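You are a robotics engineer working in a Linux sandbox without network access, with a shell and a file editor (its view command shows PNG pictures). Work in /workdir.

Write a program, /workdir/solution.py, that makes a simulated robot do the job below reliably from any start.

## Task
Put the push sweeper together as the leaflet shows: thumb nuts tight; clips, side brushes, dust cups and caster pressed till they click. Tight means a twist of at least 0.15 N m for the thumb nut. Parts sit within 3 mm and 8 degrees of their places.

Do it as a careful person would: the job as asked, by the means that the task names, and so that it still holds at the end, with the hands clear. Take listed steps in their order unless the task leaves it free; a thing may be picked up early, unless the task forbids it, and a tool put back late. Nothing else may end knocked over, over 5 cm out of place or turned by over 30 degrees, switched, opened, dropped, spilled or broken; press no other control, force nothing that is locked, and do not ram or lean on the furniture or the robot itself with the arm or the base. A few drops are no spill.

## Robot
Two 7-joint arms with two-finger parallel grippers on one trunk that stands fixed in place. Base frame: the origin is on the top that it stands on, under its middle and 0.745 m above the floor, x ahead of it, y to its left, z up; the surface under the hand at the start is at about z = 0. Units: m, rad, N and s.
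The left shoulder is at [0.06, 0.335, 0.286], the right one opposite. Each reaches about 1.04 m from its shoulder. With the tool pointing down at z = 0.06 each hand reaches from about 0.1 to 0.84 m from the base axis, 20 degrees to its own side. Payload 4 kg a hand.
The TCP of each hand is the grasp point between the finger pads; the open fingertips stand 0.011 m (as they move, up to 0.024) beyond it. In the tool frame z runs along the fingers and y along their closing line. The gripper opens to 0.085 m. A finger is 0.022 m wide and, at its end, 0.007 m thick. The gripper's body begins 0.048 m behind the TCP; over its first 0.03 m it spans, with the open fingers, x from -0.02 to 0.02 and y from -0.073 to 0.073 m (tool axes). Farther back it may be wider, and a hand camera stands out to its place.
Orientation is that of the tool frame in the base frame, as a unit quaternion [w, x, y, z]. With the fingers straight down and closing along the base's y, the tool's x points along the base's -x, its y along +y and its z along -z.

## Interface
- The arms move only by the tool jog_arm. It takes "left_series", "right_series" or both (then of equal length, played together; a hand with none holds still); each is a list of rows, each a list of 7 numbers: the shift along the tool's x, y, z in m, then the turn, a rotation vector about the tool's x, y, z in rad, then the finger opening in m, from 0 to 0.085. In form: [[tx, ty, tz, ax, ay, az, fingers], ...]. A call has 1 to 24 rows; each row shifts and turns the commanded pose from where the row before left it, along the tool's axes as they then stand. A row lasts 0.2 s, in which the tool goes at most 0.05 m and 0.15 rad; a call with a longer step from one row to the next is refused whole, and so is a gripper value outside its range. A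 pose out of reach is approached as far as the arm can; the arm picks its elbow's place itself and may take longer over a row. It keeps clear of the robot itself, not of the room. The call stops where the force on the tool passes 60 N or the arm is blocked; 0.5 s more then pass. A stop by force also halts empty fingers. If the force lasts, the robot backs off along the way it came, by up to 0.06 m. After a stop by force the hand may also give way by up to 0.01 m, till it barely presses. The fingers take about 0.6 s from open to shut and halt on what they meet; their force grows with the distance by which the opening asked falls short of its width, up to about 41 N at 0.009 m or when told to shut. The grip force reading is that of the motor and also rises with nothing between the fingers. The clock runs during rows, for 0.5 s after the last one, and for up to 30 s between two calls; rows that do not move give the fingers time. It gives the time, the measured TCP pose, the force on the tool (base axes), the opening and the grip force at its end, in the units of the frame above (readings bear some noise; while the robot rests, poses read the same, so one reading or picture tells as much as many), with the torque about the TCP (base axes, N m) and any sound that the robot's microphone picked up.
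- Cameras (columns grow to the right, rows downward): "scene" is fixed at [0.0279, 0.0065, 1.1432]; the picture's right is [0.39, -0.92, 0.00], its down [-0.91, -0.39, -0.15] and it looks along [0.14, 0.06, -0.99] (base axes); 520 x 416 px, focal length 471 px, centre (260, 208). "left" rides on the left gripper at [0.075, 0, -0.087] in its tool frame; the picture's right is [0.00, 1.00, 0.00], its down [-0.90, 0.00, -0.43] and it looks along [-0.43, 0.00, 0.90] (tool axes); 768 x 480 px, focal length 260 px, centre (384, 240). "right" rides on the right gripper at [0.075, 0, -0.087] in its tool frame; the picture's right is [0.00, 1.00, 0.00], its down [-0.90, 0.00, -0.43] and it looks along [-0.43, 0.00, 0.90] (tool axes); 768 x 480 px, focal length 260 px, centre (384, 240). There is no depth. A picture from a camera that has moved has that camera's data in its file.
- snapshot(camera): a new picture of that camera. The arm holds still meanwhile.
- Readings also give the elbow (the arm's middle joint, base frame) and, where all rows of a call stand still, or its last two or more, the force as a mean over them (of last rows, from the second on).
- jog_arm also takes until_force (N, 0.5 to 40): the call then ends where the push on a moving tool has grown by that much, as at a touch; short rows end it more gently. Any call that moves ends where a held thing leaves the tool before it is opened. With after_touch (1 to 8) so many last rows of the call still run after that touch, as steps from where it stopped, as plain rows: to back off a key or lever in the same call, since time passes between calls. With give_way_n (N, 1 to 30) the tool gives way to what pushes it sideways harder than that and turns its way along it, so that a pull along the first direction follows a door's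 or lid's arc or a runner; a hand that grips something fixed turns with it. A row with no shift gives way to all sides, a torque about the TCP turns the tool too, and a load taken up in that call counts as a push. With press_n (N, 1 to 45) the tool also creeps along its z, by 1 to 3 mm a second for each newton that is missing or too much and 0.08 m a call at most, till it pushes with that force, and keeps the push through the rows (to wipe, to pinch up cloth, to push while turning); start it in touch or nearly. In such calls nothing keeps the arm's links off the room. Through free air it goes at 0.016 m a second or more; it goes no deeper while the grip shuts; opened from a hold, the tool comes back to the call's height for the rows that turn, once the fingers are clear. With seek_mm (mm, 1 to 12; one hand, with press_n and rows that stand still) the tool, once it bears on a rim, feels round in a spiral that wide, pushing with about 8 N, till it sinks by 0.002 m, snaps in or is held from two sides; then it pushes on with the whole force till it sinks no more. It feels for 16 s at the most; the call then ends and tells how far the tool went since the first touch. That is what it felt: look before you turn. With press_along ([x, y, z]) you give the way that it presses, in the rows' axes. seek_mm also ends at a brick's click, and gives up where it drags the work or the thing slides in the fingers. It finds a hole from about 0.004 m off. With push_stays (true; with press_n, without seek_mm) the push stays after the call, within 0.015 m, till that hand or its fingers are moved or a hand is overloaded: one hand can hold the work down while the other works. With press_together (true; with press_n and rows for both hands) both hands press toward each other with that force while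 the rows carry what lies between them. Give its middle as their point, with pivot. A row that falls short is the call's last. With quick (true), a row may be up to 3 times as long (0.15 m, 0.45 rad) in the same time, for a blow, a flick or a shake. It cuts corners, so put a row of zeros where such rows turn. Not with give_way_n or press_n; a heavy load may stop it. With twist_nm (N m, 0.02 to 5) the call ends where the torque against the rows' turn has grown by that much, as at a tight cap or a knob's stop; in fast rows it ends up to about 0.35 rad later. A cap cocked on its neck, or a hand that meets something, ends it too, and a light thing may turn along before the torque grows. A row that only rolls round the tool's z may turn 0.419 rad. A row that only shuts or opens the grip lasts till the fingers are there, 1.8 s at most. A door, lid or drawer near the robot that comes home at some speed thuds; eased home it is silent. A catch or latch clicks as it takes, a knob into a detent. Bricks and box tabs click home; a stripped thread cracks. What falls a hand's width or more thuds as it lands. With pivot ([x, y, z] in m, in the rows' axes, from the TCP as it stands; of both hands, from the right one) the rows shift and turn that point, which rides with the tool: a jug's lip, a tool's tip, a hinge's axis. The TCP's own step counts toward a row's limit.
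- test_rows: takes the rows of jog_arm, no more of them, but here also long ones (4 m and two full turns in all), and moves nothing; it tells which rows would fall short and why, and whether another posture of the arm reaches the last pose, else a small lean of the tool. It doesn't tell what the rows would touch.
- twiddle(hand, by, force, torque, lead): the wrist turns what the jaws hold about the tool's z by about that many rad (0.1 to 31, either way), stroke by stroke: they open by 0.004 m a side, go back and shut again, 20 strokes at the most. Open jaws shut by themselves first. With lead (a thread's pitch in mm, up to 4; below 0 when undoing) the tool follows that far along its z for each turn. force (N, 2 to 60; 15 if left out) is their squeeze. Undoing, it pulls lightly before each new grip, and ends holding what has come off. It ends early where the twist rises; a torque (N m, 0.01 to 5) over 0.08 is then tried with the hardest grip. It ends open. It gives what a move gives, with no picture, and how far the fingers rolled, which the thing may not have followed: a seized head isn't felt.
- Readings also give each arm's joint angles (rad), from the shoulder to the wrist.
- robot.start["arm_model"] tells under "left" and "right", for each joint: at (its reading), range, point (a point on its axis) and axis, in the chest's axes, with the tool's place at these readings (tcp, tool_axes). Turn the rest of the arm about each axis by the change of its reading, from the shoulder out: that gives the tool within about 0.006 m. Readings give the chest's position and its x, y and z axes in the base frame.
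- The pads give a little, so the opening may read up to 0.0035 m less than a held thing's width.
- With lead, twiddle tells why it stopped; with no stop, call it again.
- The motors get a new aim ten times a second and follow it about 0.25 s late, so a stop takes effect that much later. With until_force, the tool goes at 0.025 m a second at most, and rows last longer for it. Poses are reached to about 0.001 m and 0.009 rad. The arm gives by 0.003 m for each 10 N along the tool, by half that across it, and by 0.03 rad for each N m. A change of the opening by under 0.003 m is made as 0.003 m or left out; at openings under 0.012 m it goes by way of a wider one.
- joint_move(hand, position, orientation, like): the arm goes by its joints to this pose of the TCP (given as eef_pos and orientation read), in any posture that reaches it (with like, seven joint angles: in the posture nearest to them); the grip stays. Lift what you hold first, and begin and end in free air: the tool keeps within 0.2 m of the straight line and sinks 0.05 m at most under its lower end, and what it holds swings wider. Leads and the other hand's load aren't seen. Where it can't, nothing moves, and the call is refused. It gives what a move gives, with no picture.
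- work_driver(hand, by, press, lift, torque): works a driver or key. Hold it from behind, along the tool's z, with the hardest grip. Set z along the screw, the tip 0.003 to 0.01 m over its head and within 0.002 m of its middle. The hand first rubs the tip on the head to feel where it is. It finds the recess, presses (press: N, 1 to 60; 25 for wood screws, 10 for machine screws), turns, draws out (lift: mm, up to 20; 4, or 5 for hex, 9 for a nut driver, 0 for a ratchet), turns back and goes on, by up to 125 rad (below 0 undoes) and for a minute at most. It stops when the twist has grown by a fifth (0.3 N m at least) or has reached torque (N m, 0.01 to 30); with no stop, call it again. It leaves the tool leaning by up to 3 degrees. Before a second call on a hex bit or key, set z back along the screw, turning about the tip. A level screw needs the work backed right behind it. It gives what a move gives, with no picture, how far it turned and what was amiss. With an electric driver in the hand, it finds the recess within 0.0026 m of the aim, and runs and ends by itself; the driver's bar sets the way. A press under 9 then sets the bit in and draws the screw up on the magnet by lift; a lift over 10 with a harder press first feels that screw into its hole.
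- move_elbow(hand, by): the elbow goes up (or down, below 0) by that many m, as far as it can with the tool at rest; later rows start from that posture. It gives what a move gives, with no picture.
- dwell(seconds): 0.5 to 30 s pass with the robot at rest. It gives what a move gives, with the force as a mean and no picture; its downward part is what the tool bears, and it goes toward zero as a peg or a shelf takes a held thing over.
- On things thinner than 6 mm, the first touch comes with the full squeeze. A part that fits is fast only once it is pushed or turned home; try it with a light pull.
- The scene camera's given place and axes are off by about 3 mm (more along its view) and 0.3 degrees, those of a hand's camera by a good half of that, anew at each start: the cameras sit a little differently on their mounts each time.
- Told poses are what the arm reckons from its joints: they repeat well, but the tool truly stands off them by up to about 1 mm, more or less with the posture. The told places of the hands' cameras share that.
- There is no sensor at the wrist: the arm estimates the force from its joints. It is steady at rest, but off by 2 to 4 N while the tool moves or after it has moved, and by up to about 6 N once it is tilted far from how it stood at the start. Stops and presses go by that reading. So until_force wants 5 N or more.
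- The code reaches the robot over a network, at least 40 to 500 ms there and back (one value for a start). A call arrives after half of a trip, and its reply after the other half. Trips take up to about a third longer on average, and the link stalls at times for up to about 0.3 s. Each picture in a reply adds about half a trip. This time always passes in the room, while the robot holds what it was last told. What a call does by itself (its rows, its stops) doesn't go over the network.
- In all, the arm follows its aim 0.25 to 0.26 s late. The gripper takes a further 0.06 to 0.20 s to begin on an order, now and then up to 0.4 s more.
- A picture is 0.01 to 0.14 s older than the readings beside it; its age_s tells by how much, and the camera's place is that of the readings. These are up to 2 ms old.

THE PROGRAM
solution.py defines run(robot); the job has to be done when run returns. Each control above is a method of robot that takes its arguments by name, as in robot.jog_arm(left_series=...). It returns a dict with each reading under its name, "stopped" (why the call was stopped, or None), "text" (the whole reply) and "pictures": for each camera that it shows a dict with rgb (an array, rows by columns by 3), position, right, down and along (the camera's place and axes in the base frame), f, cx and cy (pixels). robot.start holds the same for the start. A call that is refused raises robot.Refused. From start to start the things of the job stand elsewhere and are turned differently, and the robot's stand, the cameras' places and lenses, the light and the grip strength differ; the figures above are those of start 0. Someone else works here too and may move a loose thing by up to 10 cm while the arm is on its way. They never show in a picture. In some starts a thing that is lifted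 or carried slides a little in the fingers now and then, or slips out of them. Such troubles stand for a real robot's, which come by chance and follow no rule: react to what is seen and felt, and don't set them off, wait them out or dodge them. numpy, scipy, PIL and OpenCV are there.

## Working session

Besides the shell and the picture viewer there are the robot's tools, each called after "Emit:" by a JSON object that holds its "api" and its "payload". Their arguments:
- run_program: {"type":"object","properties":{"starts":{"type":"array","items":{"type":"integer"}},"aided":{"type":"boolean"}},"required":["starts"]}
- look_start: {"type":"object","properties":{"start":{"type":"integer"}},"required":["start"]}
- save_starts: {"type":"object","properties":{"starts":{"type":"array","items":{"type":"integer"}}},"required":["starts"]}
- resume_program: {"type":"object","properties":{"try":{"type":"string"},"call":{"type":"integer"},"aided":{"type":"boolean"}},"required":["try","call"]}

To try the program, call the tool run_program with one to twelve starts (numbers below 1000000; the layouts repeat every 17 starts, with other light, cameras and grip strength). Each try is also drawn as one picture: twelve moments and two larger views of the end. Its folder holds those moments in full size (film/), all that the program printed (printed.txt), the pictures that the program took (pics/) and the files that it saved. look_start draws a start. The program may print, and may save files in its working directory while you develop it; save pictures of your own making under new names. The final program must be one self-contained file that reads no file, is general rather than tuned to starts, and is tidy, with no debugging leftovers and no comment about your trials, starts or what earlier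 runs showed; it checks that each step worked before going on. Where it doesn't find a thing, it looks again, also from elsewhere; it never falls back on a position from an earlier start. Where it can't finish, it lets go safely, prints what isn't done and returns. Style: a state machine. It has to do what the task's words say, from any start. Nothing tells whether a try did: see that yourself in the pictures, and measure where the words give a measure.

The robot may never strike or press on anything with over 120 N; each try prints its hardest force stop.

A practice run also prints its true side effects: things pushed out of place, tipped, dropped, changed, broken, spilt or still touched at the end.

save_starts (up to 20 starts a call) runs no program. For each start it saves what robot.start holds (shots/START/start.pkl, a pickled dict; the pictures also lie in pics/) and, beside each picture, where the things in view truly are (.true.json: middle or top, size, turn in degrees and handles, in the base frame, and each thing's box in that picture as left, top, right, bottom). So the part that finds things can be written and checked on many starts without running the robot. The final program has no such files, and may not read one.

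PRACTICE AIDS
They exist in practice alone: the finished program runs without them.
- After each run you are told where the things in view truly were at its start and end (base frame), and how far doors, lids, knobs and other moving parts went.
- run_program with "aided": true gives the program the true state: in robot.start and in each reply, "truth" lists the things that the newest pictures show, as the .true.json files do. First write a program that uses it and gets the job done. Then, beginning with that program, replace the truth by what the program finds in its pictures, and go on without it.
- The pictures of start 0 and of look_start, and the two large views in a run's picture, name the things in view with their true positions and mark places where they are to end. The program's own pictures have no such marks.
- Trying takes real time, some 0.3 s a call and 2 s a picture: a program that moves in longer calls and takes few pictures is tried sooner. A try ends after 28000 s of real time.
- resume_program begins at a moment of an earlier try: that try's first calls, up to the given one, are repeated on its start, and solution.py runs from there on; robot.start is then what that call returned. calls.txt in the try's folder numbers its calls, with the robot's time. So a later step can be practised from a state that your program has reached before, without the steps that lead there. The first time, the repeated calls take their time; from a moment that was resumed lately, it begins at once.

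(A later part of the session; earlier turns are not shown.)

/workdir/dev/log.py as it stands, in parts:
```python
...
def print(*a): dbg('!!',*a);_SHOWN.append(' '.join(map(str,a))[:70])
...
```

```bash
cd /workdir && cat src/k_job.py; cat dev/log.py dev/build.py
```

```text
# ---------------------------------------------------------------- the job

class State(Enum):
    GET_BEARINGS = auto()
    SURVEY = auto()
    CHOOSE = auto()
    SEARCH = auto()
    APPROACH = auto()
    GRASP = auto()
    SET_ASIDE = auto()
    ALIGN = auto()
    INSERT = auto()
    SCREW_DOWN = auto()
    TIGHTEN = auto()
    RELEASE = auto()
    CHECK = auto()
    PRESS = auto()
    RECORD = auto()
    RECOVER = auto()
    CLEAR_HANDS = auto()
    DONE = auto()


PATIENCE = 70                   # rounds of the state machine that one part may take
AIMS = np.insert(np.vstack([np.zeros((2, 2)), circle(1.7, sides=6), circle(3.3, sides=10)]), 2, 0, 1) * MM
PITCH, TIGHT = 1.0 * MM, 0.22


def off(a, b):  # dbg
    d = inverse(b) @ a  # dbg
    return f'{(d[:3, 3] / MM).round(2)} {(turn_of(d) / DEG).round(1)}'  # dbg


class Job:
    """The state machine: each state is the method of the same name, and returns the next state."""

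    def __init__(self, robot):
        self.robot, self.room = robot, Room()
        self.arms = left, right = Arm(robot, "left", self.room), Arm(robot, "right", self.room)
        left.other, right.other = right, left
        self.scout, self.planner = Scout(self.room, self.arms), Planner(self.room, self.arms)
        self.begin_afresh()

    def begin_afresh(self):
        """Forgets what concerned only the part just fitted."""
        self.plan, self.setback, self.staged = None, None, False
        self.rounds, self.troubles = 0, 0
        self.last_place, self.leads = None, []

    def run(self):
        state = State.GET_BEARINGS
        while state is not State.DONE:
            dbg(state.name, self.arms[0].reading['time'])
            try:
                state = getattr(self, state.name.lower())()
            except Setback as setback:
                print(f"{state.name}: {setback}")
                self.setback, self.troubles, self.rounds = setback, self.troubles + 1, self.rounds + 2
                state = State.RECOVER if self.rounds < PATIENCE + 12 else State.DONE
        left = [f"{kind.name} ({len(self.room.open_places[kind])})" for kind in self.room.wanted]
        print("not done: " + ", ".join(left) if left else "the sweeper is put together")

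    @property
    def arm(self):
        return self.plan.arm

    @property
    def kind(self):
        return self.plan.part.kind

    @property
    def placed(self):
        """The part as it will be at the end of its trip."""
        plan = self.plan
        return Part(plan.part.shape, plan.goal if plan.place is None else self.room.shell.frame @ plan.goal, self.kind)

    def seat(self, above=0.0):
        """The tool's pose when the part is so far above the end of its trip."""
        return shifted(self.placed.frame @ self.plan.grasp, EZ * above)

    def gap(self):
        return self.arm.tool[2, 3] - self.seat()[2, 3]

    # ---- finding things

    def get_bearings(self):
        room = self.room
        for arm in self.arms:
            centres, radii = arm.chain.beads(arm.posture[None], FULL_OPEN)
            room.widen(centres[0], radii)
            room.widen(arm.chain.shoulder, 0.1)
        room.widen(np.zeros(3), 0.2)
        if self.troubles:
            for arm in self.arms:
                arm.slide(arm.aim @ spun(EY * 0.15 * self.troubles * (-1) ** self.troubles))
        views = [arm.look() for arm in self.arms]
        shell, agreement = find_shell(views)
        leaflet, legibility = find_leaflet(views, shell)
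        dbg('  bearings', round(agreement, 2), round(legibility, 2))
        if agreement < 0.2:
            raise Setback("the shell is not in sight")
        room.shell, room.leaflet = Thing(SHELL, shell), Thing(LEAFLET, leaflet)
        room.widen(room.leaflet.corners, 0)
        self.scout.stake_out(room.shell, ELBOW_ROOM)
        self.scout.doubt(room.shell.centre, 0.5)
        for arm in self.arms:
            arm.slide(shifted(arm.aim, EZ * (0.38 - arm.aim[2, 3])), 0.03)
        return State.SURVEY

    def survey(self):
        room, scout = self.room, self.scout
        for arm in self.arms:
            if not arm.calibrated:
                for view in scout.calibrate(arm):
                    scout.notice(view)
                for _ in range(3):
                    scout.look_round([arm])
        for _ in range(6):
            if all(sum(part.kind is kind and part.evidence > 0.2 for part in room.loose) >= len(kind.places) for kind in KINDS):
                break
            scout.look_round()
        scout.surroundings = LEAST_ROOM
        dbg([(p.kind.name, round(p.evidence, 2)) for p in sorted(self.room.parts, key=lambda p: KINDS.index(p.kind))])
        return State.CHOOSE

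    def choose(self):
        room, self.plan = self.room, None
        self.rounds += 1
        if not room.wanted or self.rounds > PATIENCE:
            return State.CLEAR_HANDS
        kind = room.wanted[0]
        places = room.open_places[kind]
        parts = sorted((part for part in room.loose if part.kind is kind and part.is_sure),
                       key=lambda part: -part.trust - max(part.evidence, part.studied))[:len(places)]
        if len(parts) < len(places):
            return State.SEARCH
        for part in parts:
            if not part.studied and (kind is CASTER or not part.is_upright or self.troubles > 1):
                self.scout.study(part)
                return State.CHOOSE
        self.plan, self.leads = self.planner.best(parts, places, not self.staged), []
        if self.plan is None or self.plan.cost > 5:
            for part in parts:
                self.scout.stake_out(part, ELBOW_ROOM)
            self.plan = self.planner.best(parts, places, not self.staged)
        if self.plan is None:
            for part in parts:
                part.studied = False
            raise Setback(f"no grasp on the {kind.name} can be reached")
        dbg('PLAN', kind.name, self.plan.arm.side, round(self.plan.cost, 2), 'staged' if self.plan.place is None else self.plan.place[:3, 3], self.plan.part.centre.round(3), 'w', round(self.plan.width / MM, 1), 'lean', round(math.acos(np.clip(-(self.plan.part.frame @ self.plan.grasp)[2, 2], -1, 1)) / DEG), round(math.acos(np.clip(-self.seat()[2, 2], -1, 1)) / DEG))
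        return State.APPROACH

    def search(self):
        """One step in the search for a part: at doubtful sightings, where it last was, then everywhere."""
        room, scout, kind, last = self.room, self.scout, self.room.wanted[0], self.last_place
        unsure = [part for part in room.loose if part.kind is kind and not part.is_sure
                  and not any(other.kind is kind and other.overlaps(part) for other in scout.dismissed)]
        likely = [part for part in unsure if part.evidence > 0.12 or len(self.leads) == 1]
        if likely:
            scout.study(max(likely, key=lambda part: part.evidence))
            return State.CHOOSE
        if not self.leads:
            if last is not None:
                in_shell = Thing(SHELL_BULK, room.shell.frame).distance(last[None] * (1, 1, 0))[0] < 0.02
                scout.doubt(last, 0.15)
                self.leads += [scout.look_round] * (0 if in_shell else 2) + [partial(scout.rummage, kind, last, 0.08)]
            self.leads += [scout.look_round] * 3 + [partial(scout.rummage, kind, room.shell.centre, 0.14)]
            self.leads += [partial(scout.doubt, room.shell.centre, 0.7)] + [scout.look_round] * 8 + [scout.dismissed.clear]
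        self.leads.pop(0)()
        return State.CHOOSE

    # ---- taking a part

    def approach(self):
        arm, part, planned = self.arm, self.plan.part, self.plan.part.frame
        hover = backed_off(planned @ self.plan.grasp, rise_of(part))
        arm.other.park([hover, self.seat(0.05)])
        arm.grip = FULL_OPEN
        arm.travel(hover)
        arm.set_grip(FULL_OPEN)
        self.last_place = part.centre
        score = self.scout.notice(arm.look()).get(part, 0)
        if not part.studied and score < part.kind.doubt + 0.1:
            part.evidence = min(part.evidence, 0.3)
        is_there = part in self.room.parts and part.is_sure
        dbg('  seen', round(score, 2), is_there, off(part.frame, planned))
        is_as_planned = norm(apply(planned, part.shape.centre) - part.centre) < 0.012 and (
            norm(turn_of(part.frame @ inverse(planned))) < 20 * DEG)
        return State.GRASP if is_there and is_as_planned and self.planner.can_take(self.plan) else State.CHOOSE

    def grasp(self):
        plan, arm, part, room = self.plan, self.arm, self.plan.part, self.room
        arm.grip = min(plan.width + 2 * plan.play, FULL_OPEN)
        arm.slide(backed_off(part.frame @ plan.grasp, 0.03))
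        free = leeway((1, 1, 1), (3, 3, 3)) if part.askew else leeway((20, 20, 0.4), (0, 0, 20))
        frame, agreement = refit(arm.look(), part, leeway((3, 3, 0), (0, 0, 3)) * (not part.askew), free,
                                 others=[room.shell] + room.fitted)
        dbg('  close', round(agreement, 2), off(frame, part.frame))
        part.evidence, part.studied = 0.3, False
        if agreement < 0.45 * part.score:
            raise Setback(f"the {part.kind.name} is no longer where it was")
        target = frame @ plan.grasp
        if not arm.sink(target, unit((backed_off(target, 1) - target)[:3, 3])):
            raise Setback(f"the fingers met something on their way to the {part.kind.name}")
        arm.set_grip(0)
        missed = inverse(arm.tool) @ target
        dbg('  width', round(arm.opening / MM, 1), 'missed', off(target, arm.tool), arm.force)
        if abs(arm.opening - plan.width) > 2 * MM + 0.03 * plan.width:
            raise Setback(f"the fingers don't find the {part.kind.name} as it was seen")
        plan.grasp = plan.grasp @ inverse(pose(missed[:3, 3] * (1, 0, 1), turn(turn_of(missed) * EY)))
        room.parts.remove(part)
        room.stands += [part.stand] * bool(part.stand)
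        arm.load, arm.heard_click, plan.width = Part(part.shape, inverse(plan.grasp), part.kind), False, arm.opening
        arm.slide(shifted(arm.aim, EZ * rise_of(part)))
        return State.SET_ASIDE if plan.place is None else State.ALIGN

    def follow_load(self, view, least_gain=0.12):
        """Takes note if the view shows clearly that the part has slid or turned between the pads."""
        arm, load = self.arm, self.arm.carried
        across = arm.tool[:3, 1]
        up = unit(EZ - across * across[2])
        axes, outline = np.c_[np.cross(across, up), across, up], Outline(view, load)
        stayed = outline.agreement(settle([outline], load, leeway((0.3, 0.3, 0.1), (0.3, 0.3, 1)), axes, (2, 2)))
        choices = [refit(view, load, leeway((along, 0, down), (0, 14, 0)), leeway((along + 0.2, 0.2, down + 0.2), (0.3, 8, 0.5)), axes)
                   for along, down in ((0, 8), (5, 0))]
        choices = [(agreement - 0.06 * order, frame) for order, (frame, agreement) in enumerate(choices)
                   if load.at(frame).centre[2] < load.centre[2] + MM]
        agreement, frame = max(choices, key=lambda choice: choice[0], default=(0, load.frame))
        shift, twist = load.offset_from(frame)
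        dbg('  load', round(stayed, 2), round(agreement, 2), ((load.at(frame).centre - load.centre) @ axes / MM).round(1), round(twist / DEG, 1), round(arm.opening / MM, 1))
        if agreement > stayed + least_gain and (shift > 1.2 * MM or twist > 3 * DEG):
            dbg('  SLID')
            arm.load.frame = inverse(arm.tool) @ frame
            self.plan.grasp = inverse(arm.load.frame)
            return True
        return False

    def carry_on(self, places):
        """Finds a new goal for the part in the fingers."""
        plan = self.planner.onward(self.plan, places)
        self.plan = plan or replace(self.plan, goal=self.plan.part.frame, place=None)
        return State.SET_ASIDE if self.plan.place is None else State.ALIGN

    def set_aside(self):
        arm, part = self.arm, self.placed
        arm.other.park([arm.tool, self.seat(0.05)])
        arm.travel(self.seat(rise_of(part)))
        view = arm.look()
        has_slid = self.follow_load(view)
        self.scout.notice(view, [arm.carried])
        if self.rounds < PATIENCE and (has_slid or any(other.overlaps(part) for other in self.room.loose if other.is_sure)):
            self.rounds += 4
            return self.carry_on([])
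        arm.slide(self.seat(0.015))
        arm.sink(self.seat(0.5 * MM))
        part.evidence, self.last_place, self.staged = 0.25, part.centre, True
        self.room.parts.append(part)
        self.let_go(WIDE_PLAY)
        self.scout.notice(arm.look())
        return State.CHOOSE

    def let_go(self, play):
        arm = self.arm
        arm.load = None
        arm.set_grip(max(arm.opening, self.plan.width + 2 * play))
        arm.slide(backed_off(arm.aim, max(CARRY_HEIGHT + 0.025 - arm.aim[2, 3], 0.03)), 0.008)
        arm.set_grip(FULL_OPEN)

    # ---- fitting it

    def sight(self, least_gain=0.12):
        """Looks at the shell and the held part; tells whether either is far from where it was taken to be."""
        view, before = self.arm.look(), self.seat()
        self.follow_load(view, least_gain)
        agreement = self.scout.track_shell(view, [self.arm.carried])
        dbg('  shell', round(agreement, 2), off(self.seat(), before))
        if agreement < 0.35:
            raise Setback("the shell doesn't show where it should be")
        return norm(self.seat()[:3, 3] - before[:3, 3]) > 0.012 or norm(turn_of(self.seat() @ inverse(before))) > 5 * DEG

    def align(self):
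        if self.carry_on([self.plan.place]) is State.SET_ASIDE:
            return State.SET_ASIDE
        arm, high = self.arm, rise_of(self.placed)
        arm.other.park([arm.tool, self.seat(0.05)])
        arm.travel(self.seat(high))
        if not self.sight():
            arm.slide(self.seat(self.kind.entry + 4 * MM))
            if not self.sight():
                return State.INSERT
            arm.slide(shifted(arm.aim, EZ * (high - self.gap())))
        self.rounds += 4
        return State.ALIGN if self.rounds < PATIENCE else self.carry_on([])

    def insert(self):
        arm, kind = self.arm, self.kind
        low = kind.entry - 3 * MM if kind is NUT else 1.3 * MM
        enough = kind.entry + 1.2 * MM if kind is NUT else kind.entry / 2 if kind.clicks else 2.8 * MM
        for attempt, aim in enumerate(AIMS):
            if attempt:
                arm.slide(shifted(arm.aim, EZ * (kind.entry + 4 * MM - self.gap())), 4 * MM)
                self.sight(0.05)
                arm.slide(shifted(self.seat(kind.entry + 3 * MM), aim), 4 * MM)
            target = shifted(self.seat(low), aim)
            arm.sink(target)
            for share in (0.25, -0.25, 0.5) if kind.downs[0] is UPRIGHT and kind.name.endswith("gear") else ():
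                if enough < self.gap() < kind.entry - 4 * MM:
                    arm.sink(nudged(target, np.r_[0, 0, 0, EZ * share * kind.period], self.placed.centre))
            dbg('  insert', attempt, 'gap', round(self.gap() / MM, 1), ((arm.tool[:3, 3] - self.seat()[:3, 3]) @ self.room.shell.frame[:3, :2] / MM).round(1), arm.force)
            if self.gap() < enough:
                break
        else:
            raise Setback(f"the {kind.name} doesn't go into its place")
        for force in (18, 30) * kind.clicks:
            if not arm.heard_click:
                arm.push_down(force)
                dbg('  push', force, 'gap', round(self.gap() / MM, 1), arm.force, arm.heard_click)
        return State.SCREW_DOWN if kind is NUT else State.RELEASE

    def height_of_nut(self):
        """How far the nut stands above its seat, as the camera sees it."""
        view, nut = self.arm.look(), self.placed
        nut.frame = shifted(nut.frame, EZ * np.clip(self.gap(), 0, NUT.entry))
        self.scout.track_shell(view, [nut])
        frame, agreement = refit(view, nut.at(shifted(self.placed.frame, EZ * (nut.frame[2, 3] - self.placed.frame[2, 3]))),
                                 leeway((0, 0, 4), (0, 0, 0)), leeway((0.2, 0.2, 3), (0.5, 0.5, 0)))
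        dbg('  nut', round(agreement, 2), off(frame, self.placed.frame), 'gap', round(self.gap() / MM, 1), 'shell yaw', round(yaw_of(self.room.shell.frame) / DEG, 1))
        if agreement < 0.3:
            raise Setback("the thumb nut is not on its stud")
        return frame[2, 3] - self.placed.frame[2, 3]

    def screw_down(self):
        arm = self.arm
        arm.push_down(8, np.tile(np.r_[0, 0, 0, EZ * 0.15], (20, 1)))
        dbg('  started', round(self.gap() / MM, 1), arm.force, round(arm.twist, 3))
        arm.load = None
        arm.set_grip(self.plan.width + 8 * MM)
        arm.slide(self.seat(self.gap()))
        for _ in range(8):
            arm.slide(self.seat(self.height_of_nut()))
            reply = arm.call("twiddle", hand=arm.side, by=8, force=15, torque=0.06, lead=PITCH / MM)
            arm.grip = arm.opening
            dbg('  twiddle', [l for l in reply['text'].split('\n') if not l.startswith(('left', 'right', 'chest', 'time'))], off(arm.tool, self.seat()), round(arm.twist, 3), arm.force)
            if "rose" in str(reply["stopped"]) and self.height_of_nut() < 1.5 * MM:
                return State.TIGHTEN
        raise Setback("the thumb nut doesn't run down its thread")

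    def tighten(self):
        arm = self.arm
        arm.slide(self.seat())
        slack = arm.twist
        arm.set_grip(0)
        arm.step(shifted(arm.aim, -EZ * 3.5 * MM), 2 * MM)
        dbg('  gripped', round(slack, 3), round(arm.twist, 3), arm.force)
        for _ in range(60):
            arm.step(arm.aim @ spun(EZ * 0.03), MM)
            dbg('  twist', round(arm.twist - slack, 3), off(arm.tool, self.seat()), arm.force, 'crack' in arm.reading['text'])
            if arm.twist - slack > TIGHT + 0.05:
                break
        arm.step(shifted(arm.aim, EZ * 3 * MM), 2 * MM)
        held = arm.twist
        arm.set_grip(self.plan.width + 2 * CLOSE_PLAY)
        dbg('  let go', round(held, 3), round(arm.twist, 3))
        self.height_of_nut()
        return State.RELEASE

    def release(self):
        self.let_go(CLOSE_PLAY)
        return State.CHECK

    def check(self):
        scout, view = self.scout, self.arm.look()
        scout.track_shell(view, [self.placed])
        self.last_place = self.placed.centre
        if not (scout.sees_in_place(self.placed, [view]) or self.arm.heard_click and self.kind.clicks):
            views = scout.views_of(self.placed.centre, 0.7 * self.placed.shape.radius)
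            if not scout.sees_in_place(self.placed, views):
                raise Setback(f"the {self.kind.name} doesn't sit in its place")
        return State.PRESS if self.kind.clicks and not self.arm.heard_click else State.RECORD

    def press(self):
        arm, tool = self.arm, self.planner.pressing(self.arm, self.placed)
        if tool is None:
            raise Setback(f"the top of the {self.kind.name} can't be reached")
        arm.other.park([tool])
        arm.travel(shifted(tool, EZ * 0.04))
        arm.set_grip(0)
        arm.slide(shifted(tool, EZ * 0.01))
        arm.sink(tool)
        for force in (25, 35, 45, 45):
            if not arm.heard_click:
                arm.push_down(force)
                dbg('  press', force, off(arm.tool, tool), arm.force, arm.heard_click)
        arm.slide(shifted(tool, EZ * 0.04))
        arm.set_grip(FULL_OPEN)
        if not arm.heard_click:
            raise Setback(f"the {self.kind.name} doesn't click")
        return State.RECORD

    def record(self):
        plan, room = self.plan, self.room
        room.parts.append(Part(plan.part.shape, plan.goal, self.kind, fitted=True))
        room.open_places[self.kind] = [place for place in room.open_places[self.kind] if place is not plan.place]
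        self.begin_afresh()
        return State.CHOOSE

    # ---- setbacks, and the end

    def recover(self):
        if self.room.shell is None:
            return State.GET_BEARINGS
        if self.plan:
            arm = self.arm
            if not isinstance(self.setback, Slip):
                self.planner.shun(arm, arm.tool)
            if arm.load:
                arm.step(shifted(arm.aim, EZ * max(CARRY_HEIGHT - arm.carried.corners[:, 2].min(), 0)), 8 * MM)
                return self.carry_on([])
            if isinstance(self.setback, Slip):
                self.last_place = apply(arm.tool, apply(inverse(self.plan.grasp), self.kind.shape.centre))
                if self.plan.place is not None and self.kind is not NUT and norm((self.last_place - self.placed.centre)[:2]) < 4 * MM:
                    return State.RELEASE
            self.let_go(self.plan.play)
            self.scout.notice(arm.look())
        return State.CHOOSE if all(arm.calibrated for arm in self.arms) or self.rounds > PATIENCE else State.SURVEY

    def clear_hands(self):
        for arm in self.arms:
            arm.park()
        return State.DONE


def run(robot):
    Job(robot).run()
import pickle, time as _time, traceback
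LOG={'views':[],'calls':[]}
np.set_printoptions(suppress=True,linewidth=200,precision=3)
import builtins
_F=open('log.txt','w');_SHOWN=[]
def dbg(*a): builtins.print(f'[{len(LOG["calls"])}]',*a,file=_F,flush=True)
def print(*a): dbg('!!',*a);_SHOWN.append(' '.join(map(str,a))[:70])
_call=Arm.call
def _logged_call(self,control,aim=None,**a):
    try: r=_call(self,control,aim,**a)
    except Slip: LOG['calls'].append((control,a,{k:v for k,v in self.reading.items() if k not in('pictures','arm_model')}));raise
    LOG['calls'].append((control,a,{k:v for k,v in r.items() if k not in('pictures',)}))
    for l in r['text'].split('\n'):
        if l.startswith('heard'): dbg('   ',l)
    return r
Arm.call=_logged_call
_view_of=Arm.view_of
def _logged_view(self,picture):
    room=self.room
    LOG['views'].append(dict(n=len(LOG['calls']),side=self.side,mount=self.mount,reading={k:v for k,v in self.reading.items() if k not in('pictures','arm_model','text')},
        shell=room.shell and room.shell.frame,leaflet=room.leaflet and room.leaflet.frame,pos=picture['position'],open={k.name:len(v) for k,v in room.open_places.items()},bounds=room.bounds.copy(),on_table=room.on_table,stands=[(next(k.name for k in KINDS if k.stand is t.shape),t.frame) for t in room.stands],
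        parts=[(p.kind.name,p.frame,p.fitted,p.score,p.seen_from,p.evidence,p.eyes,p.studied,p.askew) for p in room.parts],load=self.load and (self.load.kind.name,self.load.frame)))
    v=_view_of(self,picture); v.n=len(LOG['calls']); return v
Arm.view_of=_logged_view
_run=run
def run(robot):
    LOG['start']={k:v for k,v in robot.start.items() if k!='pictures'}
    try: _run(robot)
    except Exception: dbg(traceback.format_exc());builtins.print(traceback.format_exc()[-500:])
    pickle.dump(LOG,open('log.pkl','wb')); builtins.print(len(_SHOWN),'msgs:',' | '.join(list(dict.fromkeys(_SHOWN))[-4:]),'cpu',round(_time.process_time()))
import sys,glob,re
parts=sorted(glob.glob('/workdir/src/*.py'))
def source(extra=()):
    s=''.join(open(p).read() for p in parts)
    if not extra: s='\n'.join(l for l in s.split('\n') if not (l.strip().startswith('dbg(') or l.endswith('# dbg')));s=re.sub(r'\n{4,}','\n\n\n',s)
    return s+''.join('\n\n'+open('/workdir/dev/'+e).read() for e in extra)
if __name__=='__main__': open('/workdir/solution.py','w').write(source(sys.argv[1:]))
```

```bash
cd /workdir && cat dev/lib.py dev/show.py dev/ov.py dev/t25.py dev/t6.py
```

```text
import sys,json,glob,pickle,time
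sys.path.insert(0,'/workdir/dev')
import build as _b
for _p in _b.parts: exec(compile(open(_p).read(),_p,'exec'))
def dbg(*a): print(*a)
np.set_printoptions(precision=3,suppress=True,linewidth=200)
def start_of(s): return pickle.load(open(f'/workdir/shots/{s}/start.pkl','rb'))
def grid(ims,cols):
    h=max(i.shape[0] for i in ims);w=max(i.shape[1] for i in ims);W=np.zeros((h*((len(ims)+cols-1)//cols),w*cols,3),np.uint8)
    for k,i in enumerate(ims): W[k//cols*h:k//cols*h+i.shape[0],k%cols*w:k%cols*w+i.shape[1]]=i
    return W
def save(ims,cols,name='a'): cv2.imwrite(f'/workdir/v/{name}.png',grid(ims,cols)[...,::-1])
def load_pic(f):
    c=json.load(open(f.replace('.png','.json')));c={k:np.array(v) if isinstance(v,list) else v for k,v in c.items()};c['rgb']=cv2.imread(f)[...,::-1];return c
def tool_of(st,side):
    w,x,y,z=st[side+'_orientation'];return pose(st[side+'_eef_pos'],Rotation.from_quat([x,y,z,w]).as_matrix())
def start_views(st):
    ch={s:Chain(st,s) for s in('left','right')};B=[POLE]
    for s,c in ch.items(): B+=[c.column(),Thing(hand_shape(85),tool_of(st,s))]
    out=[]
    for s,o in (('left','right'),('right','left')):
        v=View(st['pictures'][s],np.eye(4),B+ch[s].limbs(np.array(st[s+'_joint angles']))[:2]+ch[o].limbs(np.array(st[o+'_joint angles'])));out.append(v)
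    return out
def canvas(v,scale=1): return cv2.resize(np.clip(v.image*130,0,255).astype(np.uint8),None,fx=scale,fy=scale,interpolation=cv2.INTER_CUBIC)
def dots(im,v,thing,scale=1,col=(255,0,0),others=(),r=8,off=(0,0)):
    o=Outline(v,thing,others)
    if len(o):
        for q in (o.drawn(thing.frame)[0]-off+0.5)*scale-0.5: cv2.circle(im,tuple((q*16).astype(int).tolist()),r,col,-1,cv2.LINE_AA,4)
def truth(s,name):
    th={}
    for f in glob.glob(f'/workdir/shots/{s}/pics/*.true.json'):
        for t in json.load(open(f))['things']:
            if t['name']==name: th[tuple(t['centre'])]=t
    return list(th.values())
class FakeRobot:
    Refused=RuntimeError
    def __init__(s,start): s.start=start
class Rec:
    def __init__(s,d):
        s.d=glob.glob(f'/workdir/runs/{d}')[0];s.log=pickle.load(open(s.d+'/log.pkl','rb'));s.room=Room();rb=FakeRobot(s.log['start'])
        s.arms={k:Arm(rb,k,s.room) for k in('left','right')};s.arms['left'].other,s.arms['right'].other=s.arms['right'],s.arms['left']
        s.V=s.log['views'];s.files=sorted(glob.glob(s.d+'/pics/*t.png'))
    def set(s,i):
        e=s.V[i];a=s.arms[e['side']];a.reading=a.other.reading=e['reading'];a.mount=e['mount']
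        s.room.shell=None if e['shell'] is None else Thing(SHELL,e['shell']);s.room.leaflet=None if e['leaflet'] is None else Thing(LEAFLET,e['leaflet'])
        if 'KINDS' in globals():
            K={k.name:k for k in KINDS};s.room.parts=[Part(K[n].shape,f,K[n],*t) for n,f,*t in e['parts']]
            if 'bounds' in e: s.room.bounds=e['bounds'];s.room.on_table=e['on_table'];s.room.stands=[Thing(K[n].stand,f) for n,f in e['stands']]
            a.load=e['load'] and Part(K[e['load'][0]].shape,e['load'][1],K[e['load'][0]])
        return a
    def file(s,i):
        e=s.V[i];fs=[f for f in s.files if f.endswith(e['side']+'.png') and np.allclose(json.load(open(f[:-3]+'json'))['position'],e['pos'],atol=1e-5)]
        return min(fs,key=lambda f:abs(int(f.split('/')[-1].split('_')[0])-e['n']))
    def view(s,i,mount=None):
        a=s.set(i)
        if mount is not None: a.mount=mount
        v=a.view_of(load_pic(s.file(i)));v.arm=a;v.n=s.V[i]['n'];return v
    def at(s,n): return [i for i,e in enumerate(s.V) if e['n']==n][0]
TN={'comb':'lint comb','roller':'brush roller','wheel':'sweeper wheel','clip':'axle clip','cover':'gear cover','caster':'ball caster'}
def label(im,v,p,scale=1,off=(0,0),col=(255,255,0)):
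    q=(v.project(p.centre)-off)*scale;cv2.putText(im,f'{p.kind.name[:7]} {p.score:.2f}',(int(q[0])-25,int(q[1])-14),0,0.38,col,1,cv2.LINE_AA)

class Sim:
    "kinematic stand-in: joint_move and jog only"
    Refused=RuntimeError
    def __init__(s,start): s.start=start;s.ch={k:Chain(start,k) for k in('left','right')};s.st=dict(start);s.n=0
    def put(s,side,q):
        T=s.ch[side].forward(np.array(q)[None])[1][0];x,y,z,w=Rotation.from_matrix(T[:3,:3]).as_quat()
        s.st.update({side+'_joint angles':list(q),side+'_eef_pos':T[:3,3],side+'_orientation':[w,x,y,z],'stopped':None,'text':''});s.n+=1;return dict(s.st)
    def joint_move(s,hand,position,orientation,like): return s.put(hand,like)
    def jog_arm(s,**a):
        side='left' if 'left_series' in a else 'right';T=tool_of(s.st,side);q=np.array(s.st[side+'_joint angles'])
        for r in a[side+'_series']:
            T=T@pose(r[:3],turn(r[3:6]))
            for _ in range(5):
                F=s.ch[side].forward(np.vstack([q,q+np.eye(7)*1e-4]))[1];e=lambda A:np.r_[A[:3,3]-F[0,:3,3],turn_of(A@inverse(F[0]))]
                q=q+np.linalg.pinv(np.array([e(f) for f in F[1:]]).T/1e-4)@e(T)
        s.st[side+'_width']=r[6];return s.put(side,q)
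import sys,re,glob,os
# show.py runglob [regex] [-from N] [-to N]
a=sys.argv[1:];pat=a[1] if len(a)>1 else '.';lo,hi=(int(a[2]),int(a[3])) if len(a)>3 else (0,9999)
for d in sorted(glob.glob('/workdir/runs/'+a[0])):
    f=d+'/log.txt' if os.path.exists(d+'/log.txt') else d+'/printed.txt';print('##',d.split('/')[-1]);last=None;n=0
    for l in open(f):
        l=re.sub(r'np.float\d+','',l.rstrip());m=re.match(r'\[(\d+)\]',l);n=int(m.group(1)) if m else n
        l=re.sub(r'stopped in row (\d+) \(\w+ hand\): the force on the tool changed by as much as was asked; the commanded pose now lies on the row.s line, as far along as the tool got',r'TOUCH\1',l)
        l=re.sub(r' +',' ',l).replace('[ ','[').replace(' ]',']').replace('; the commanded pose is now the measured one','')
        if lo<=n<=hi and re.search(pat,l) and l!=last: print(l[:330]);last=l
from lib import *
# ov.py run scale crop(x0,y0,x1,y1) cols [-n] calls...   overlays what the program believed after that look
a=sys.argv[1:];raw='-n' in a;a=[x for x in a if x!='-n'];sc=float(a[1]);x0,y0,x1,y1=map(int,a[2].split(','));ims=[];recs={}
for tok in a[4:]:
    run,n=(tok.split(':') if ':' in tok else (a[0],tok));r=recs.setdefault(run,None) or Rec(run);recs[run]=r
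    i=min(range(len(r.V)),key=lambda i:abs(r.V[i]['n']-int(n)));v=r.view(i)
    im=cv2.resize(np.clip(v.image[y0:y1,x0:x1]**0.8*140,0,255).astype(np.uint8),None,fx=sc,fy=sc,interpolation=cv2.INTER_CUBIC)
    if not raw:
        if i+1<len(r.V) and r.V[i+1]['shell'] is not None: r.room.shell=Thing(SHELL,r.V[i+1]['shell'])
        arm=v.arm;L=[]
        if arm.load:
            nx=r.V[i+1]['load'] if i+1<len(r.V) else None
            L=[arm.load.at(arm.tool@(nx[1] if nx else arm.load.frame))];dots(im,v,L[0],sc,(255,0,0),r=10,off=(x0,y0))
        dots(im,v,r.room.shell,sc,(255,255,0),L+r.room.fitted,r=8,off=(x0,y0))
        for p in r.room.loose+r.room.fitted: dots(im,v,p,sc,(255,0,255),L,r=6,off=(x0,y0))
    cv2.putText(im,f'{run[-7:]} {v.n}',(3,12),0,0.45,(255,255,255),1);ims.append(im)
save(ims,int(a[3]))
from lib import *
import lib;lib.dbg=lambda *a:None
# trips needed from every rest, at random spots
r=Rec(sys.argv[1]);r.set(20);room=r.room;arms=list(r.arms.values());pl=Planner(room,arms);base=list(room.parts);rng=np.random.default_rng(int(sys.argv[2]))
for a in arms:a.load=None
for kind in [k for k in KINDS if len(sys.argv)<4 or k.name[:4] in sys.argv[3:]]:
  for ri,rest in enumerate(kind.rests):
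    room.parts=[p for p in base if KINDS.index(p.kind)>KINDS.index(kind) and p.score>0.5]+[Part(k.shape,p,k,True) for k in KINDS[:KINDS.index(kind)] for p in k.places]
    for p in room.parts:p.evidence=1
    spots=pl.free_spots(Part(kind.shape,rest,kind));f=spots[rng.integers(len(spots))]@spun(EZ*rng.uniform(0,1))@rest
    part=Part(kind.shape,f,kind,evidence=1);out=[];t=time.time()
    for n in range(5):
        room.parts.append(part);plan=pl.best([part],kind.places[:1],n==0);room.parts.remove(part)
        if not plan: out.append('NONE');break
        T=part.frame@plan.grasp;T2=(room.shell.frame if plan.place is not None else np.eye(4))@plan.goal@plan.grasp
        out.append(f"{plan.arm.side[0]} {plan.cost:.1f} w{plan.width/MM:.0f} {math.acos(-T[2,2]*.9999)/DEG:.0f}>{math.acos(-T2[2,2]*.9999)/DEG:.0f}")
        if plan.place is not None: break
        fr,rs,_=landings(kind);k=np.argmin([norm(f[2,:3]-plan.goal[2,:3]) for f in fr]);part=Part(kind.shape,plan.goal@inverse(fr[k])@rs[k],kind,evidence=1)
    print(kind.name,ri,' | '.join(out),round(time.time()-t))
from lib import *
import lib;lib.dbg=lambda *a:None
# offline survey + plan of a whole job
r=Rec(sys.argv[1]);first=min(i for i,e in enumerate(r.V) if any(p[2] for p in e['parts']) or e['load'])
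mounts={e['side']:e['mount'] for e in r.V[:first]};shell=r.V[first]['shell']
vs=[r.view(i,mounts[r.V[i]['side']]) for i in range(2,min(first,16))]
room=r.room;arms=list(r.arms.values());room.shell=Thing(SHELL,shell);room.parts=[];room.stands=[]
for a in arms: a.load=None
sc=Scout(room,arms);pl=Planner(room,arms);t=time.time()
for v in vs: sc.notice(v)
print(round(time.time()-t),[(p.kind.name[:7],round(p.evidence,2)) for p in sorted(room.parts,key=lambda p:KINDS.index(p.kind))])
for kind in KINDS:
    places=list(kind.places);staged=False;n=0
    while places and n<6:
        n+=1;parts=sorted((p for p in room.loose if p.kind is kind),key=lambda p:-p.trust-p.evidence)[:len(places)]
        t=time.time();plan=parts and pl.best(parts,places,not staged)
        if not plan: print(kind.name,'NONE',len(parts));break
        T=plan.part.frame@plan.grasp;T2=(room.shell.frame if plan.place is not None else np.eye(4))@plan.goal@plan.grasp
        if plan.cost>2 or time.time()-t>3: print(kind.name,plan.arm.side,round(plan.cost,2),plan.part.centre[:2],'up',plan.part.frame[2,:3],'lean',round(math.acos(-T[2,2]*.9999)/DEG),round(math.acos(-T2[2,2]*.9999)/DEG),('STAGE',plan.goal[:2,3],plan.goal[2,:3]) if plan.place is None else '',round(time.time()-t,1))
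        room.parts.remove(plan.part);room.stands+=[plan.part.stand]*bool(plan.part.stand);p=plan.part.at(plan.goal);p.fitted=plan.place is not None
        if not p.fitted:
            up=p.frame[2,2]>math.cos((kind.rights_itself+1)*DEG)
            if up: p.frame=flat_pose(*p.frame[:2,3],yaw_of(p.frame))@kind.rests[0]
        room.parts.append(p)
        places=[q for q in places if q is not plan.place];staged=plan.place is None
```

```bash
cd /workdir && python dev/show.py '014_start0' '.' 230 300 | head -90
```

```text
## 014_start0
[230] close 0.81 [-0.03 0.24 -0.13] [0. 0. 0.1]
[239] width 10.4 missed [-0.11 0.01 -0.9] [-0.2 0. -0.2] [2.2 -2.4 0.3]
[240] ALIGN 490.4
[243] load 0.73 0.73 [0. -0.1 -0.] 0.4 10.4
[243] shell 0.82 [-1.3 -3.2 0.59] [-0.2 -0.1 -0.]
[245] load 0.69 0.7 [0. -0.1 0.4] 0.5 10.4
[245] shell 0.82 [0.01 0.21 -0.04] [-0. 0. 0.]
[245] INSERT 498.8
[250] insert 0 gap 1.8 [0. 0.1] [2. -2. 0.6]
[250] RELEASE 504.5
[253] CHECK 509.4
[254] placed comb 1 0.83 [-0.33 -0.2 0.01] [-0.3 0.1 -0.5]
[254] RECORD 509.4
[254] CHOOSE 509.4
[254] PLAN roller right 1.88 [-0.019 0. 0.031] [0.453 -0.172 0.033] w 43.0 lean 0 20
[254] APPROACH 509.4
[256] missed wheel [0.48 -0.19 0.026] 0.06
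[256] missed thumb nut [0.478 -0.111 0.012] 0.14
[256] notice ['roller0.67', 'dust cu0.88', 'thumb n0.83']
[256] seen 0.67 True [2.75 -1.15 0.] [0. -0. -0.6]
[256] GRASP 521.5
[258] close 0.63 [-0.02 0.35 0.21] [0. -0. 0.]
[267] width 42.8 missed [-0.01 0.38 -0.19] [0. -0.3 -0.1] [2. -2.4 0.2]
[268] ALIGN 537.2
[272] load 0.47 0.48 [-0.2 0. 0.1] 1.4 42.8
[272] shell 0.86 [0.53 -0.15 0.04] [-0. 0.4 -0.]
[274] load 0.47 0.47 [-0.1 0.1 0.1] 2.2 42.8
[274] shell 0.85 [-0.32 -0.09 0.07] [-0. -0. 0.]
[274] INSERT 547.5
[278] insert 0 gap 1.1 [0.4 0.3] [1.2 -1.7 -1.4]
[278] RELEASE 552.1
[281] CHECK 556.5
[282] placed roller 1 0.73 [-0.53 -0.55 2.48] [-0.7 0. 0.1]
[282] RECORD 556.5
[282] CHOOSE 556.5
[282] PLAN wheel right 0.29 [-0.019 -0.112 0.031] [0.455 -0.278 0.033] w 14.0 lean 0 0
[282] APPROACH 556.5
[284] notice ['thumb n0.83', 'wheel0.60', 'wheel0.48', 'cover0.44']
[284] seen 0.6 True [0.91 -0.66 0.] [0. 0. 1.6]
[284] GRASP 560.7
[286] close 0.59 [1.09 -0.18 -0.01] [0. -0. -0.3]
[295] width 14.0 missed [0.18 0.1 -0.18] [0.3 0.2 -0.2] [-0.5 -1.7 0.]
[296] ALIGN 576.1
[298] load 0.56 0.56 [-0. 0. 0.3] 0.3 14.0
[298] shell 0.89 [-2.49 2.76 -0.03] [0.1 0. -0.1]
[300] load 0.55 0.62 [0. 0. 0.9] 4.4 14.0
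[300] shell 0.87 [0.2 -0.2 -0.18] [-0. -0.1 0.]
[300] INSERT 580.8
```

```bash
cd /workdir && python dev/show.py '014_start0' '.' 335 400 | head -60; python - <<'E'
import pickle,numpy as np
np.set_printoptions(suppress=True,precision=4,linewidth=200)
L=pickle.load(open('/workdir/runs/014_start0/log.pkl','rb'))
for i,(c,a,r) in enumerate(L['calls']):
    if 'press_n' in a:
        for j in range(i-1,i+4):
            c,a,r=L['calls'][j];s='left' if 'left_series' in a else 'right'
            print(j+1,c,{k:(np.round(np.sum(v,0)[:3],4) if 'series' in k else v) for k,v in a.items()},r[s+'_eef_pos'],r[s+'_wrist_force'],r[s+'_width'],r['stopped'])
        print([l for l in L['calls'][i][2]['text'].split('\n') if not l.startswith(('left','right','chest'))])
        break
E
```

```text
## 014_start0
[342] insert 0 gap 0.9 [-0.1 0.1] [1.2 -1.8 -0.5]
[342] RELEASE 632.3
[345] CHECK 636.3
[346] placed wheel 1 0.64 [-0.03 -0.08 0.94] [-0.4 -0. -0.9]
[346] RECORD 636.3
[346] CHOOSE 636.3
[346] SEARCH 636.3
[350] notice ['clip0.98', 'side br0.94', 'dust cu0.91', 'cover0.75', 'thumb n0.80', 'caster0.71^', 'caster0.54']
[350] CHOOSE 646.0
[350] PLAN clip left 0.62 [-0.019 0.086 0.029] [0.173 -0.176 0.008] w 26.6 lean 0 0
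[350] APPROACH 646.0
[353] notice ['side br0.86', 'clip0.84', 'dust cu0.83']
[353] seen 0.84 True [-2.52 -1.85 0.] [0. -0. 1.3]
[353] GRASP 655.1
[355] close 0.8 [0.1 0.16 -0.04] [0. -0. 0.2]
[364] width 27.2 missed [-0.17 0.33 -0.66] [-0.3 0. 0.2] [0.1 1. 1.4]
[365] ALIGN 670.8
[367] load 0.27 0.48 [0. 0. -0.1] 8.9 27.2
[367] SLID
[367] shell 0.82 [-2.45 3.67 0.15] [-0. 8.9 0.]
[367] ALIGN 682.0
[369] load 0.61 0.64 [-0. 0.2 0.4] 9.3 27.2
[369] shell 0.83 [-0.34 -0.02 0.02] [-0.1 -0. -0.]
[371] load 0.41 0.61 [0. 0.1 -1.3] 17.2 27.2
[371] SLID
[371] shell 0.84 [-5.94 0.01 -0.59] [-0. 17.2 0.1]
[372] ALIGN 696.1
[374] load 0.54 0.6 [3. 0. -0.] 1.4 27.2
[374] shell 0.83 [-0.1 0.28 0.06] [0. -0.1 -0.1]
[376] load 0.45 0.64 [3.5 0. 0.] 3.5 27.2
[376] SLID
[376] shell 0.85 [1.85 -0.36 1.19] [-0.1 3.5 0.1]
[376] INSERT 699.5
[377] blocked 5.4 [1.8 -5.3 7.9] to go 13.5
[378] insert 0 gap 14.2 [0.9 0.2] [1.1 -1.5 0.3]
[380] load 0.54 0.59 [-2.5 0. 0.] 7.2 27.2
[380] shell 0.82 [2.35 0.09 1.6] [-0.1 0. 0.2]
[382] blocked 6.3 [-0.4 1.2 8.] to go 13.2
[383] insert 1 gap 14.6 [0.3 0.1] [0. -0.4 1.1]
[385] load 0.55 0.72 [4.8 -0. 0.] 2.2 27.2
[385] SLID
[385] shell 0.84 [4.19 0.73 2.07] [-0.1 2.2 0.3]
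[387] blocked 2.9 [0.3 0.7 3.6] to go 9.5
[388] insert 2 gap 11.5 [2. 1.2] [0.7 1. -0.1]
[390] load 0.58 0.52 [-0.2 0. 0.] 0.1 26.8
[390] shell 0.82 [5.06 3.04 3.27] [-0.3 0. 0.5]
[392] blocked 2.7 [0.6 -0.1 5.5] to go 9.3
[393] insert 3 gap 10.6 [-0.1 2.1] [0.4 0.1 0.1]
[395] load 0.6 0.57 [0.8 0. 0.] 9.9 26.8
[395] shell 0.0 [0. 0. 0.] [0. 0. 0.]
[395] !! INSERT: the shell doesn't show where it should be
[395] RECOVER 716.6
[396] SET_ASIDE 718.5
[398] load 0.46 0.47 [-0. 0. -1.2] 2.6 26.8
[398] missed thumb nut [0.213 0.35 0.008] 0.4
[398] notice ['clip0.77', 'dust cu0.85', 'caster0.67^', 'clip0.43^']
437 jog_arm {'left_series': array([-0.    , -0.    ,  0.0037])} [0.2886, -0.0273, 0.0587] [-0.7, 1.6, 2.6] 0.0272 None
438 jog_arm {'left_series': array([0., 0., 0.]), 'press_n': 18, 'press_along': [-0.0008133045304331695, -0.0012765850706465461, 0.9999988544324928]} [0.2885, -0.0274, 0.0577] [-3.3, 5.6, 19.0] 0.0272 None
439 jog_arm {'left_series': array([0., 0., 0.])} [0.2882, -0.0272, 0.0576] [-1.0, 1.2, 1.0] 0.0312 None
440 jog_arm {'left_series': array([ 0.0001,  0.    , -0.0413])} [0.2885, -0.0274, 0.0916] [-0.2, 1.4, -0.8] 0.0312 None
441 jog_arm {'left_series': array([0., 0., 0.])} [0.2885, -0.0274, 0.0914] [-0.5, 1.5, -0.8] 0.0372 None
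['time: 807.8', 'heard: snap']
```

```bash
cd /workdir && python dev/show.py '014_start*' 'PLAN comb|insert|placed (comb|roll|wheel|large)' | awk '/PLAN comb/{p=1} /placed comb/{print; p=0} p||/##/' | cut -c1-150; python dev/show.py '014_start*' 'placed (roll|wheel)'
```

```text
## 014_start0
[225] PLAN comb right 0.91 [0.016 0. 0.004] [0.197 0.272 0.018] w 10.0 lean 10 10
[250] insert 0 gap 1.8 [0. 0.1] [2. -2. 0.6]
[254] placed comb 1 0.83 [-0.33 -0.2 0.01] [-0.3 0.1 -0.5]
## 014_start1
[293] PLAN comb right 0.31 [0.016 0. 0.004] [0.436 0.008 0.018] w 10.0 lean 0 0
[319] insert 0 gap 1.3 [-0. -0.2] [-0.2 1.5 0.]
[323] placed comb 1 0.8 [0.28 0.09 -0.45] [0.1 -0.4 -0.4]
## 014_start2
[215] PLAN comb left 3.52 staged [0.073 0.509 0.018] w 10.0 lean 45 45
[242] PLAN comb left 0.28 [0.016 0. 0.004] [0.341 0.39 0.019] w 10.0 lean 0 0
[263] insert 0 gap 16.0 [0.4 -0.] [1.1 -2.1 2.]
[269] insert 1 gap 15.8 [0.2 -0.] [0.9 -1.2 2.2]
[275] insert 2 gap 15.8 [1.1 0.8] [0.3 -2.4 2.]
[281] insert 3 gap 16.1 [-0.6 1.4] [-0.3 -2.1 4.5]
[288] insert 4 gap 13.3 [-1.4 0.2] [-0.7 0.4 4.3]
[294] insert 5 gap 13.3 [-1.9 -1.3] [0.4 -1.5 4.6]
[300] insert 6 gap 14.9 [0.4 -2.3] [-1.3 -1.1 4.1]
[306] insert 7 gap 15.0 [1.6 -1.] [-0.7 -1.7 4.8]
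[312] insert 8 gap 15.1 [3.5 0.3] [-1. -0.7 6.7]
[318] insert 9 gap 15.0 [2.3 2.1] [-1.7 -2.5 5.5]
[324] insert 10 gap 15.0 [-0. 2.5] [-1.1 -1.7 6.3]
[330] insert 11 gap 13.6 [-1.8 2.] [-1.4 -1.6 4.7]
[337] insert 12 gap 13.1 [-2.5 0.2] [-1.9 -1.7 4.]
[344] insert 13 gap 12.7 [-2.3 -2.2] [-1.3 -0.8 5.7]
[351] insert 14 gap 12.2 [-1.3 -3.7] [-1.3 -1.2 6.5]
[357] insert 15 gap 14.3 [0.3 -4.6] [-1.9 -1.5 6.1]
[363] insert 16 gap 14.2 [2.1 -3.5] [0.5 -0.1 7.]
[369] insert 17 gap 14.1 [3.4 -2.4] [-1.2 -1.9 9.8]
[381] PLAN comb left 0.59 [0.016 0. 0.004] [0.341 0.39 0.019] w 10.0 lean 0 0
[404] insert 0 gap 1.2 [0.4 -0.2] [-1.2 -2.1 0.9]
[408] placed comb 1 0.83 [0.15 -0.17 -0.48] [-0. -0.2 -0.]
## 014_start4
[363] PLAN comb left 0.44 [0.016 0. 0.004] [0.315 0.226 0.018] w 10.0 lean 0 0
[385] insert 0 gap 13.1 [0.2 0.2] [0.6 0.9 3.4]
[391] insert 1 gap 13.3 [0.4 -1.1] [-0.7 0.5 2.6]
[397] insert 2 gap 13.5 [1.3 -0.3] [-1.2 1.3 3.4]
[405] insert 3 gap -0.1 [-0.2 0.9] [0.3 0.7 0.2]
[409] placed comb 1 0.82 [-0.62 -0.15 0.41] [-0.9 0.3 0.3]
## 014_start0
[282] placed roller 1 0.73 [-0.53 -0.55 2.48] [-0.7 0. 0.1]
[314] placed wheel 1 0.73 [-0.17 -0.13 0.22] [0.5 -0.1 -0.6]
[346] placed wheel 1 0.64 [-0.03 -0.08 0.94] [-0.4 -0. -0.9]
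## 014_start1
[357] placed roller 1 0.54 [-1.09 0.11 3.05] [-0.2 0.2 0.9]
[363] placed roller 3 0.51 [-0.9 0.03 4.45] [2.2 -0.1 0.5]
[430] placed roller 1 0.69 [0.73 -0.43 1.35] [0.7 0.2 0.3]
[464] placed wheel 1 0.75 [0.11 0.33 0.05] [-0.7 0.1 -0.]
[504] placed wheel 1 0.57 [-0.03 0.29 0.38] [0.4 -0.1 -0.8]
## 014_start2
[435] placed roller 1 0.74 [-0.19 -0.28 1.92] [0.1 0.2 0.]
[467] placed wheel 1 0.72 [-0.04 0.02 0.52] [0.4 -0.1 -0.1]
[500] placed wheel 1 0.65 [-0.19 0.1 -0.95] [0.7 0.1 -0.]
## 014_start4
[439] placed roller 1 0.65 [-0.4 -0.88 0.5] [0.8 -0. 0.6]
[564] placed wheel 1 0.49 [-0.1 0.07 -0.23] [-0.3 0. -1.4]
[632] placed wheel 1 0.65 [-0.08 -0.04 -0.52] [0.1 -0. 0.2]
```

```bash
cd /workdir && python dev/show.py '014_start2' '.' 242 276 | cut -c1-170; python dev/show.py '014_start4' '.' 363 406 | cut -c1-170; cd dev; python ov.py 014_start2 3 200,190,570,400 1 258 265 400
```

```text
## 014_start2
[242] notice ['comb0.81']
[242] CHOOSE 493.0
[242] PLAN comb left 0.28 [0.016 0. 0.004] [0.341 0.39 0.019] w 10.0 lean 0 0
[242] APPROACH 493.0
[244] notice ['clip0.95', 'comb0.87', 'side br0.74', 'thumb n0.43^']
[244] seen 0.87 True [0.26 -0.27 -0.] [-0. -0. -0.4]
[244] GRASP 497.5
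[246] close 0.79 [-0.08 -0.12 0.19] [-0. -0. -0.]
[255] width 10.4 missed [-0.44 0.35 -0.48] [0.1 0.3 0.3] [-1.5 -0.3 2.4]
[256] ALIGN 514.8
[258] load 0.51 0.59 [0. -0.5 0.8] 0.7 10.4
[258] shell 0.92 [0.16 -2.96 -0.11] [-0.1 -0.1 0.]
[260] load 0.44 0.42 [1.2 0.1 -0.] 0.8 10.4
[260] shell 0.85 [0.12 -0.04 0.13] [-0. 0. -0.]
[260] INSERT 520.1
[262] blocked 3.1 [2.1 0.5 6.9] to go 14.4
[263] insert 0 gap 16.0 [0.4 -0.] [1.1 -2.1 2.]
[265] load 0.47 0.52 [-0. -0. 0.5] 0.8 10.4
[265] shell 0.85 [0.1 -0.01 0.07] [-0. -0. 0.1]
[268] blocked 3.4 [0.5 1.1 9.5] to go 14.0
[269] insert 1 gap 15.8 [0.2 -0.] [0.9 -1.2 2.2]
[271] load 0.33 0.34 [0. 0.1 0.5] 0.3 10.4
[271] shell 0.85 [-0.07 -0.05 -0.26] [-0. -0. -0.]
[274] blocked 3.8 [-2.3 2.8 10.7] to go 14.4
[275] insert 2 gap 15.8 [1.1 0.8] [0.3 -2.4 2.]
## 014_start4
[363] placed large gear 1 0.75 [-0.12 0.44 0.18] [1.2 1.1 -0.6]
[363] RECORD 971.5
[363] CHOOSE 971.5
[363] PLAN comb left 0.44 [0.016 0. 0.004] [0.315 0.226 0.018] w 10.0 lean 0 0
[363] APPROACH 971.5
[365] notice ['comb0.82', 'side br0.77', 'clip0.76', 'dust cu0.74', 'thumb n0.65', 'caster0.41^']
[365] seen 0.82 True [-0.33 -0.26 0.] [-0. 0. -0.1]
[365] GRASP 975.0
[367] close 0.81 [0.12 0.05 0.07] [-0. -0. -0.1]
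[376] width 10.4 missed [-0.25 0.11 -0.36] [-0.1 -0.1 0.] [-0.2 1.3 0.3]
[377] ALIGN 993.7
[379] load 0.33 0.56 [0. 0.5 -1.5] 1.3 10.4
[379] SLID
[379] shell 0.8 [-0.83 -0.09 -2.06] [-0.2 1.2 -0.4]
[381] load 0.67 0.68 [-0.1 0.2 0.] 0.1 10.4
[381] shell 0.8 [0.01 0.02 -0.11] [-0.1 0. 0.1]
[381] INSERT 1000.6
[384] blocked 4.0 [-0.3 0.4 8.] to go 11.5
[385] insert 0 gap 13.1 [0.2 0.2] [0.6 0.9 3.4]
[387] load 0.67 0.66 [-0.1 0. -0.] 0.1 10.4
[387] shell 0.81 [0.07 0.1 0.08] [0. 0. -0.1]
[390] blocked 1.3 [-0.7 0.8 5.2] to go 12.0
[391] insert 1 gap 13.3 [0.4 -1.1] [-0.7 0.5 2.6]
[393] load 0.66 0.65 [-0.1 0.1 -0.4] 0.2 10.4
[393] shell 0.8 [-0.21 0.36 -0.04] [-0. -0. -0.]
[396] blocked 1.5 [-1.7 2. 4.] to go 12.1
[397] insert 2 gap 13.5 [1.3 -0.3] [-1.2 1.3 3.4]
[399] load 0.67 0.68 [-0. 0.1 0.1] 0.2 10.4
[399] shell 0.8 [-0.03 -0.21 -0.01] [-0. 0. 0.]
[405] insert 3 gap -0.1 [-0.2 0.9] [0.3 0.7 0.2]
[405] RELEASE 1026.9
```

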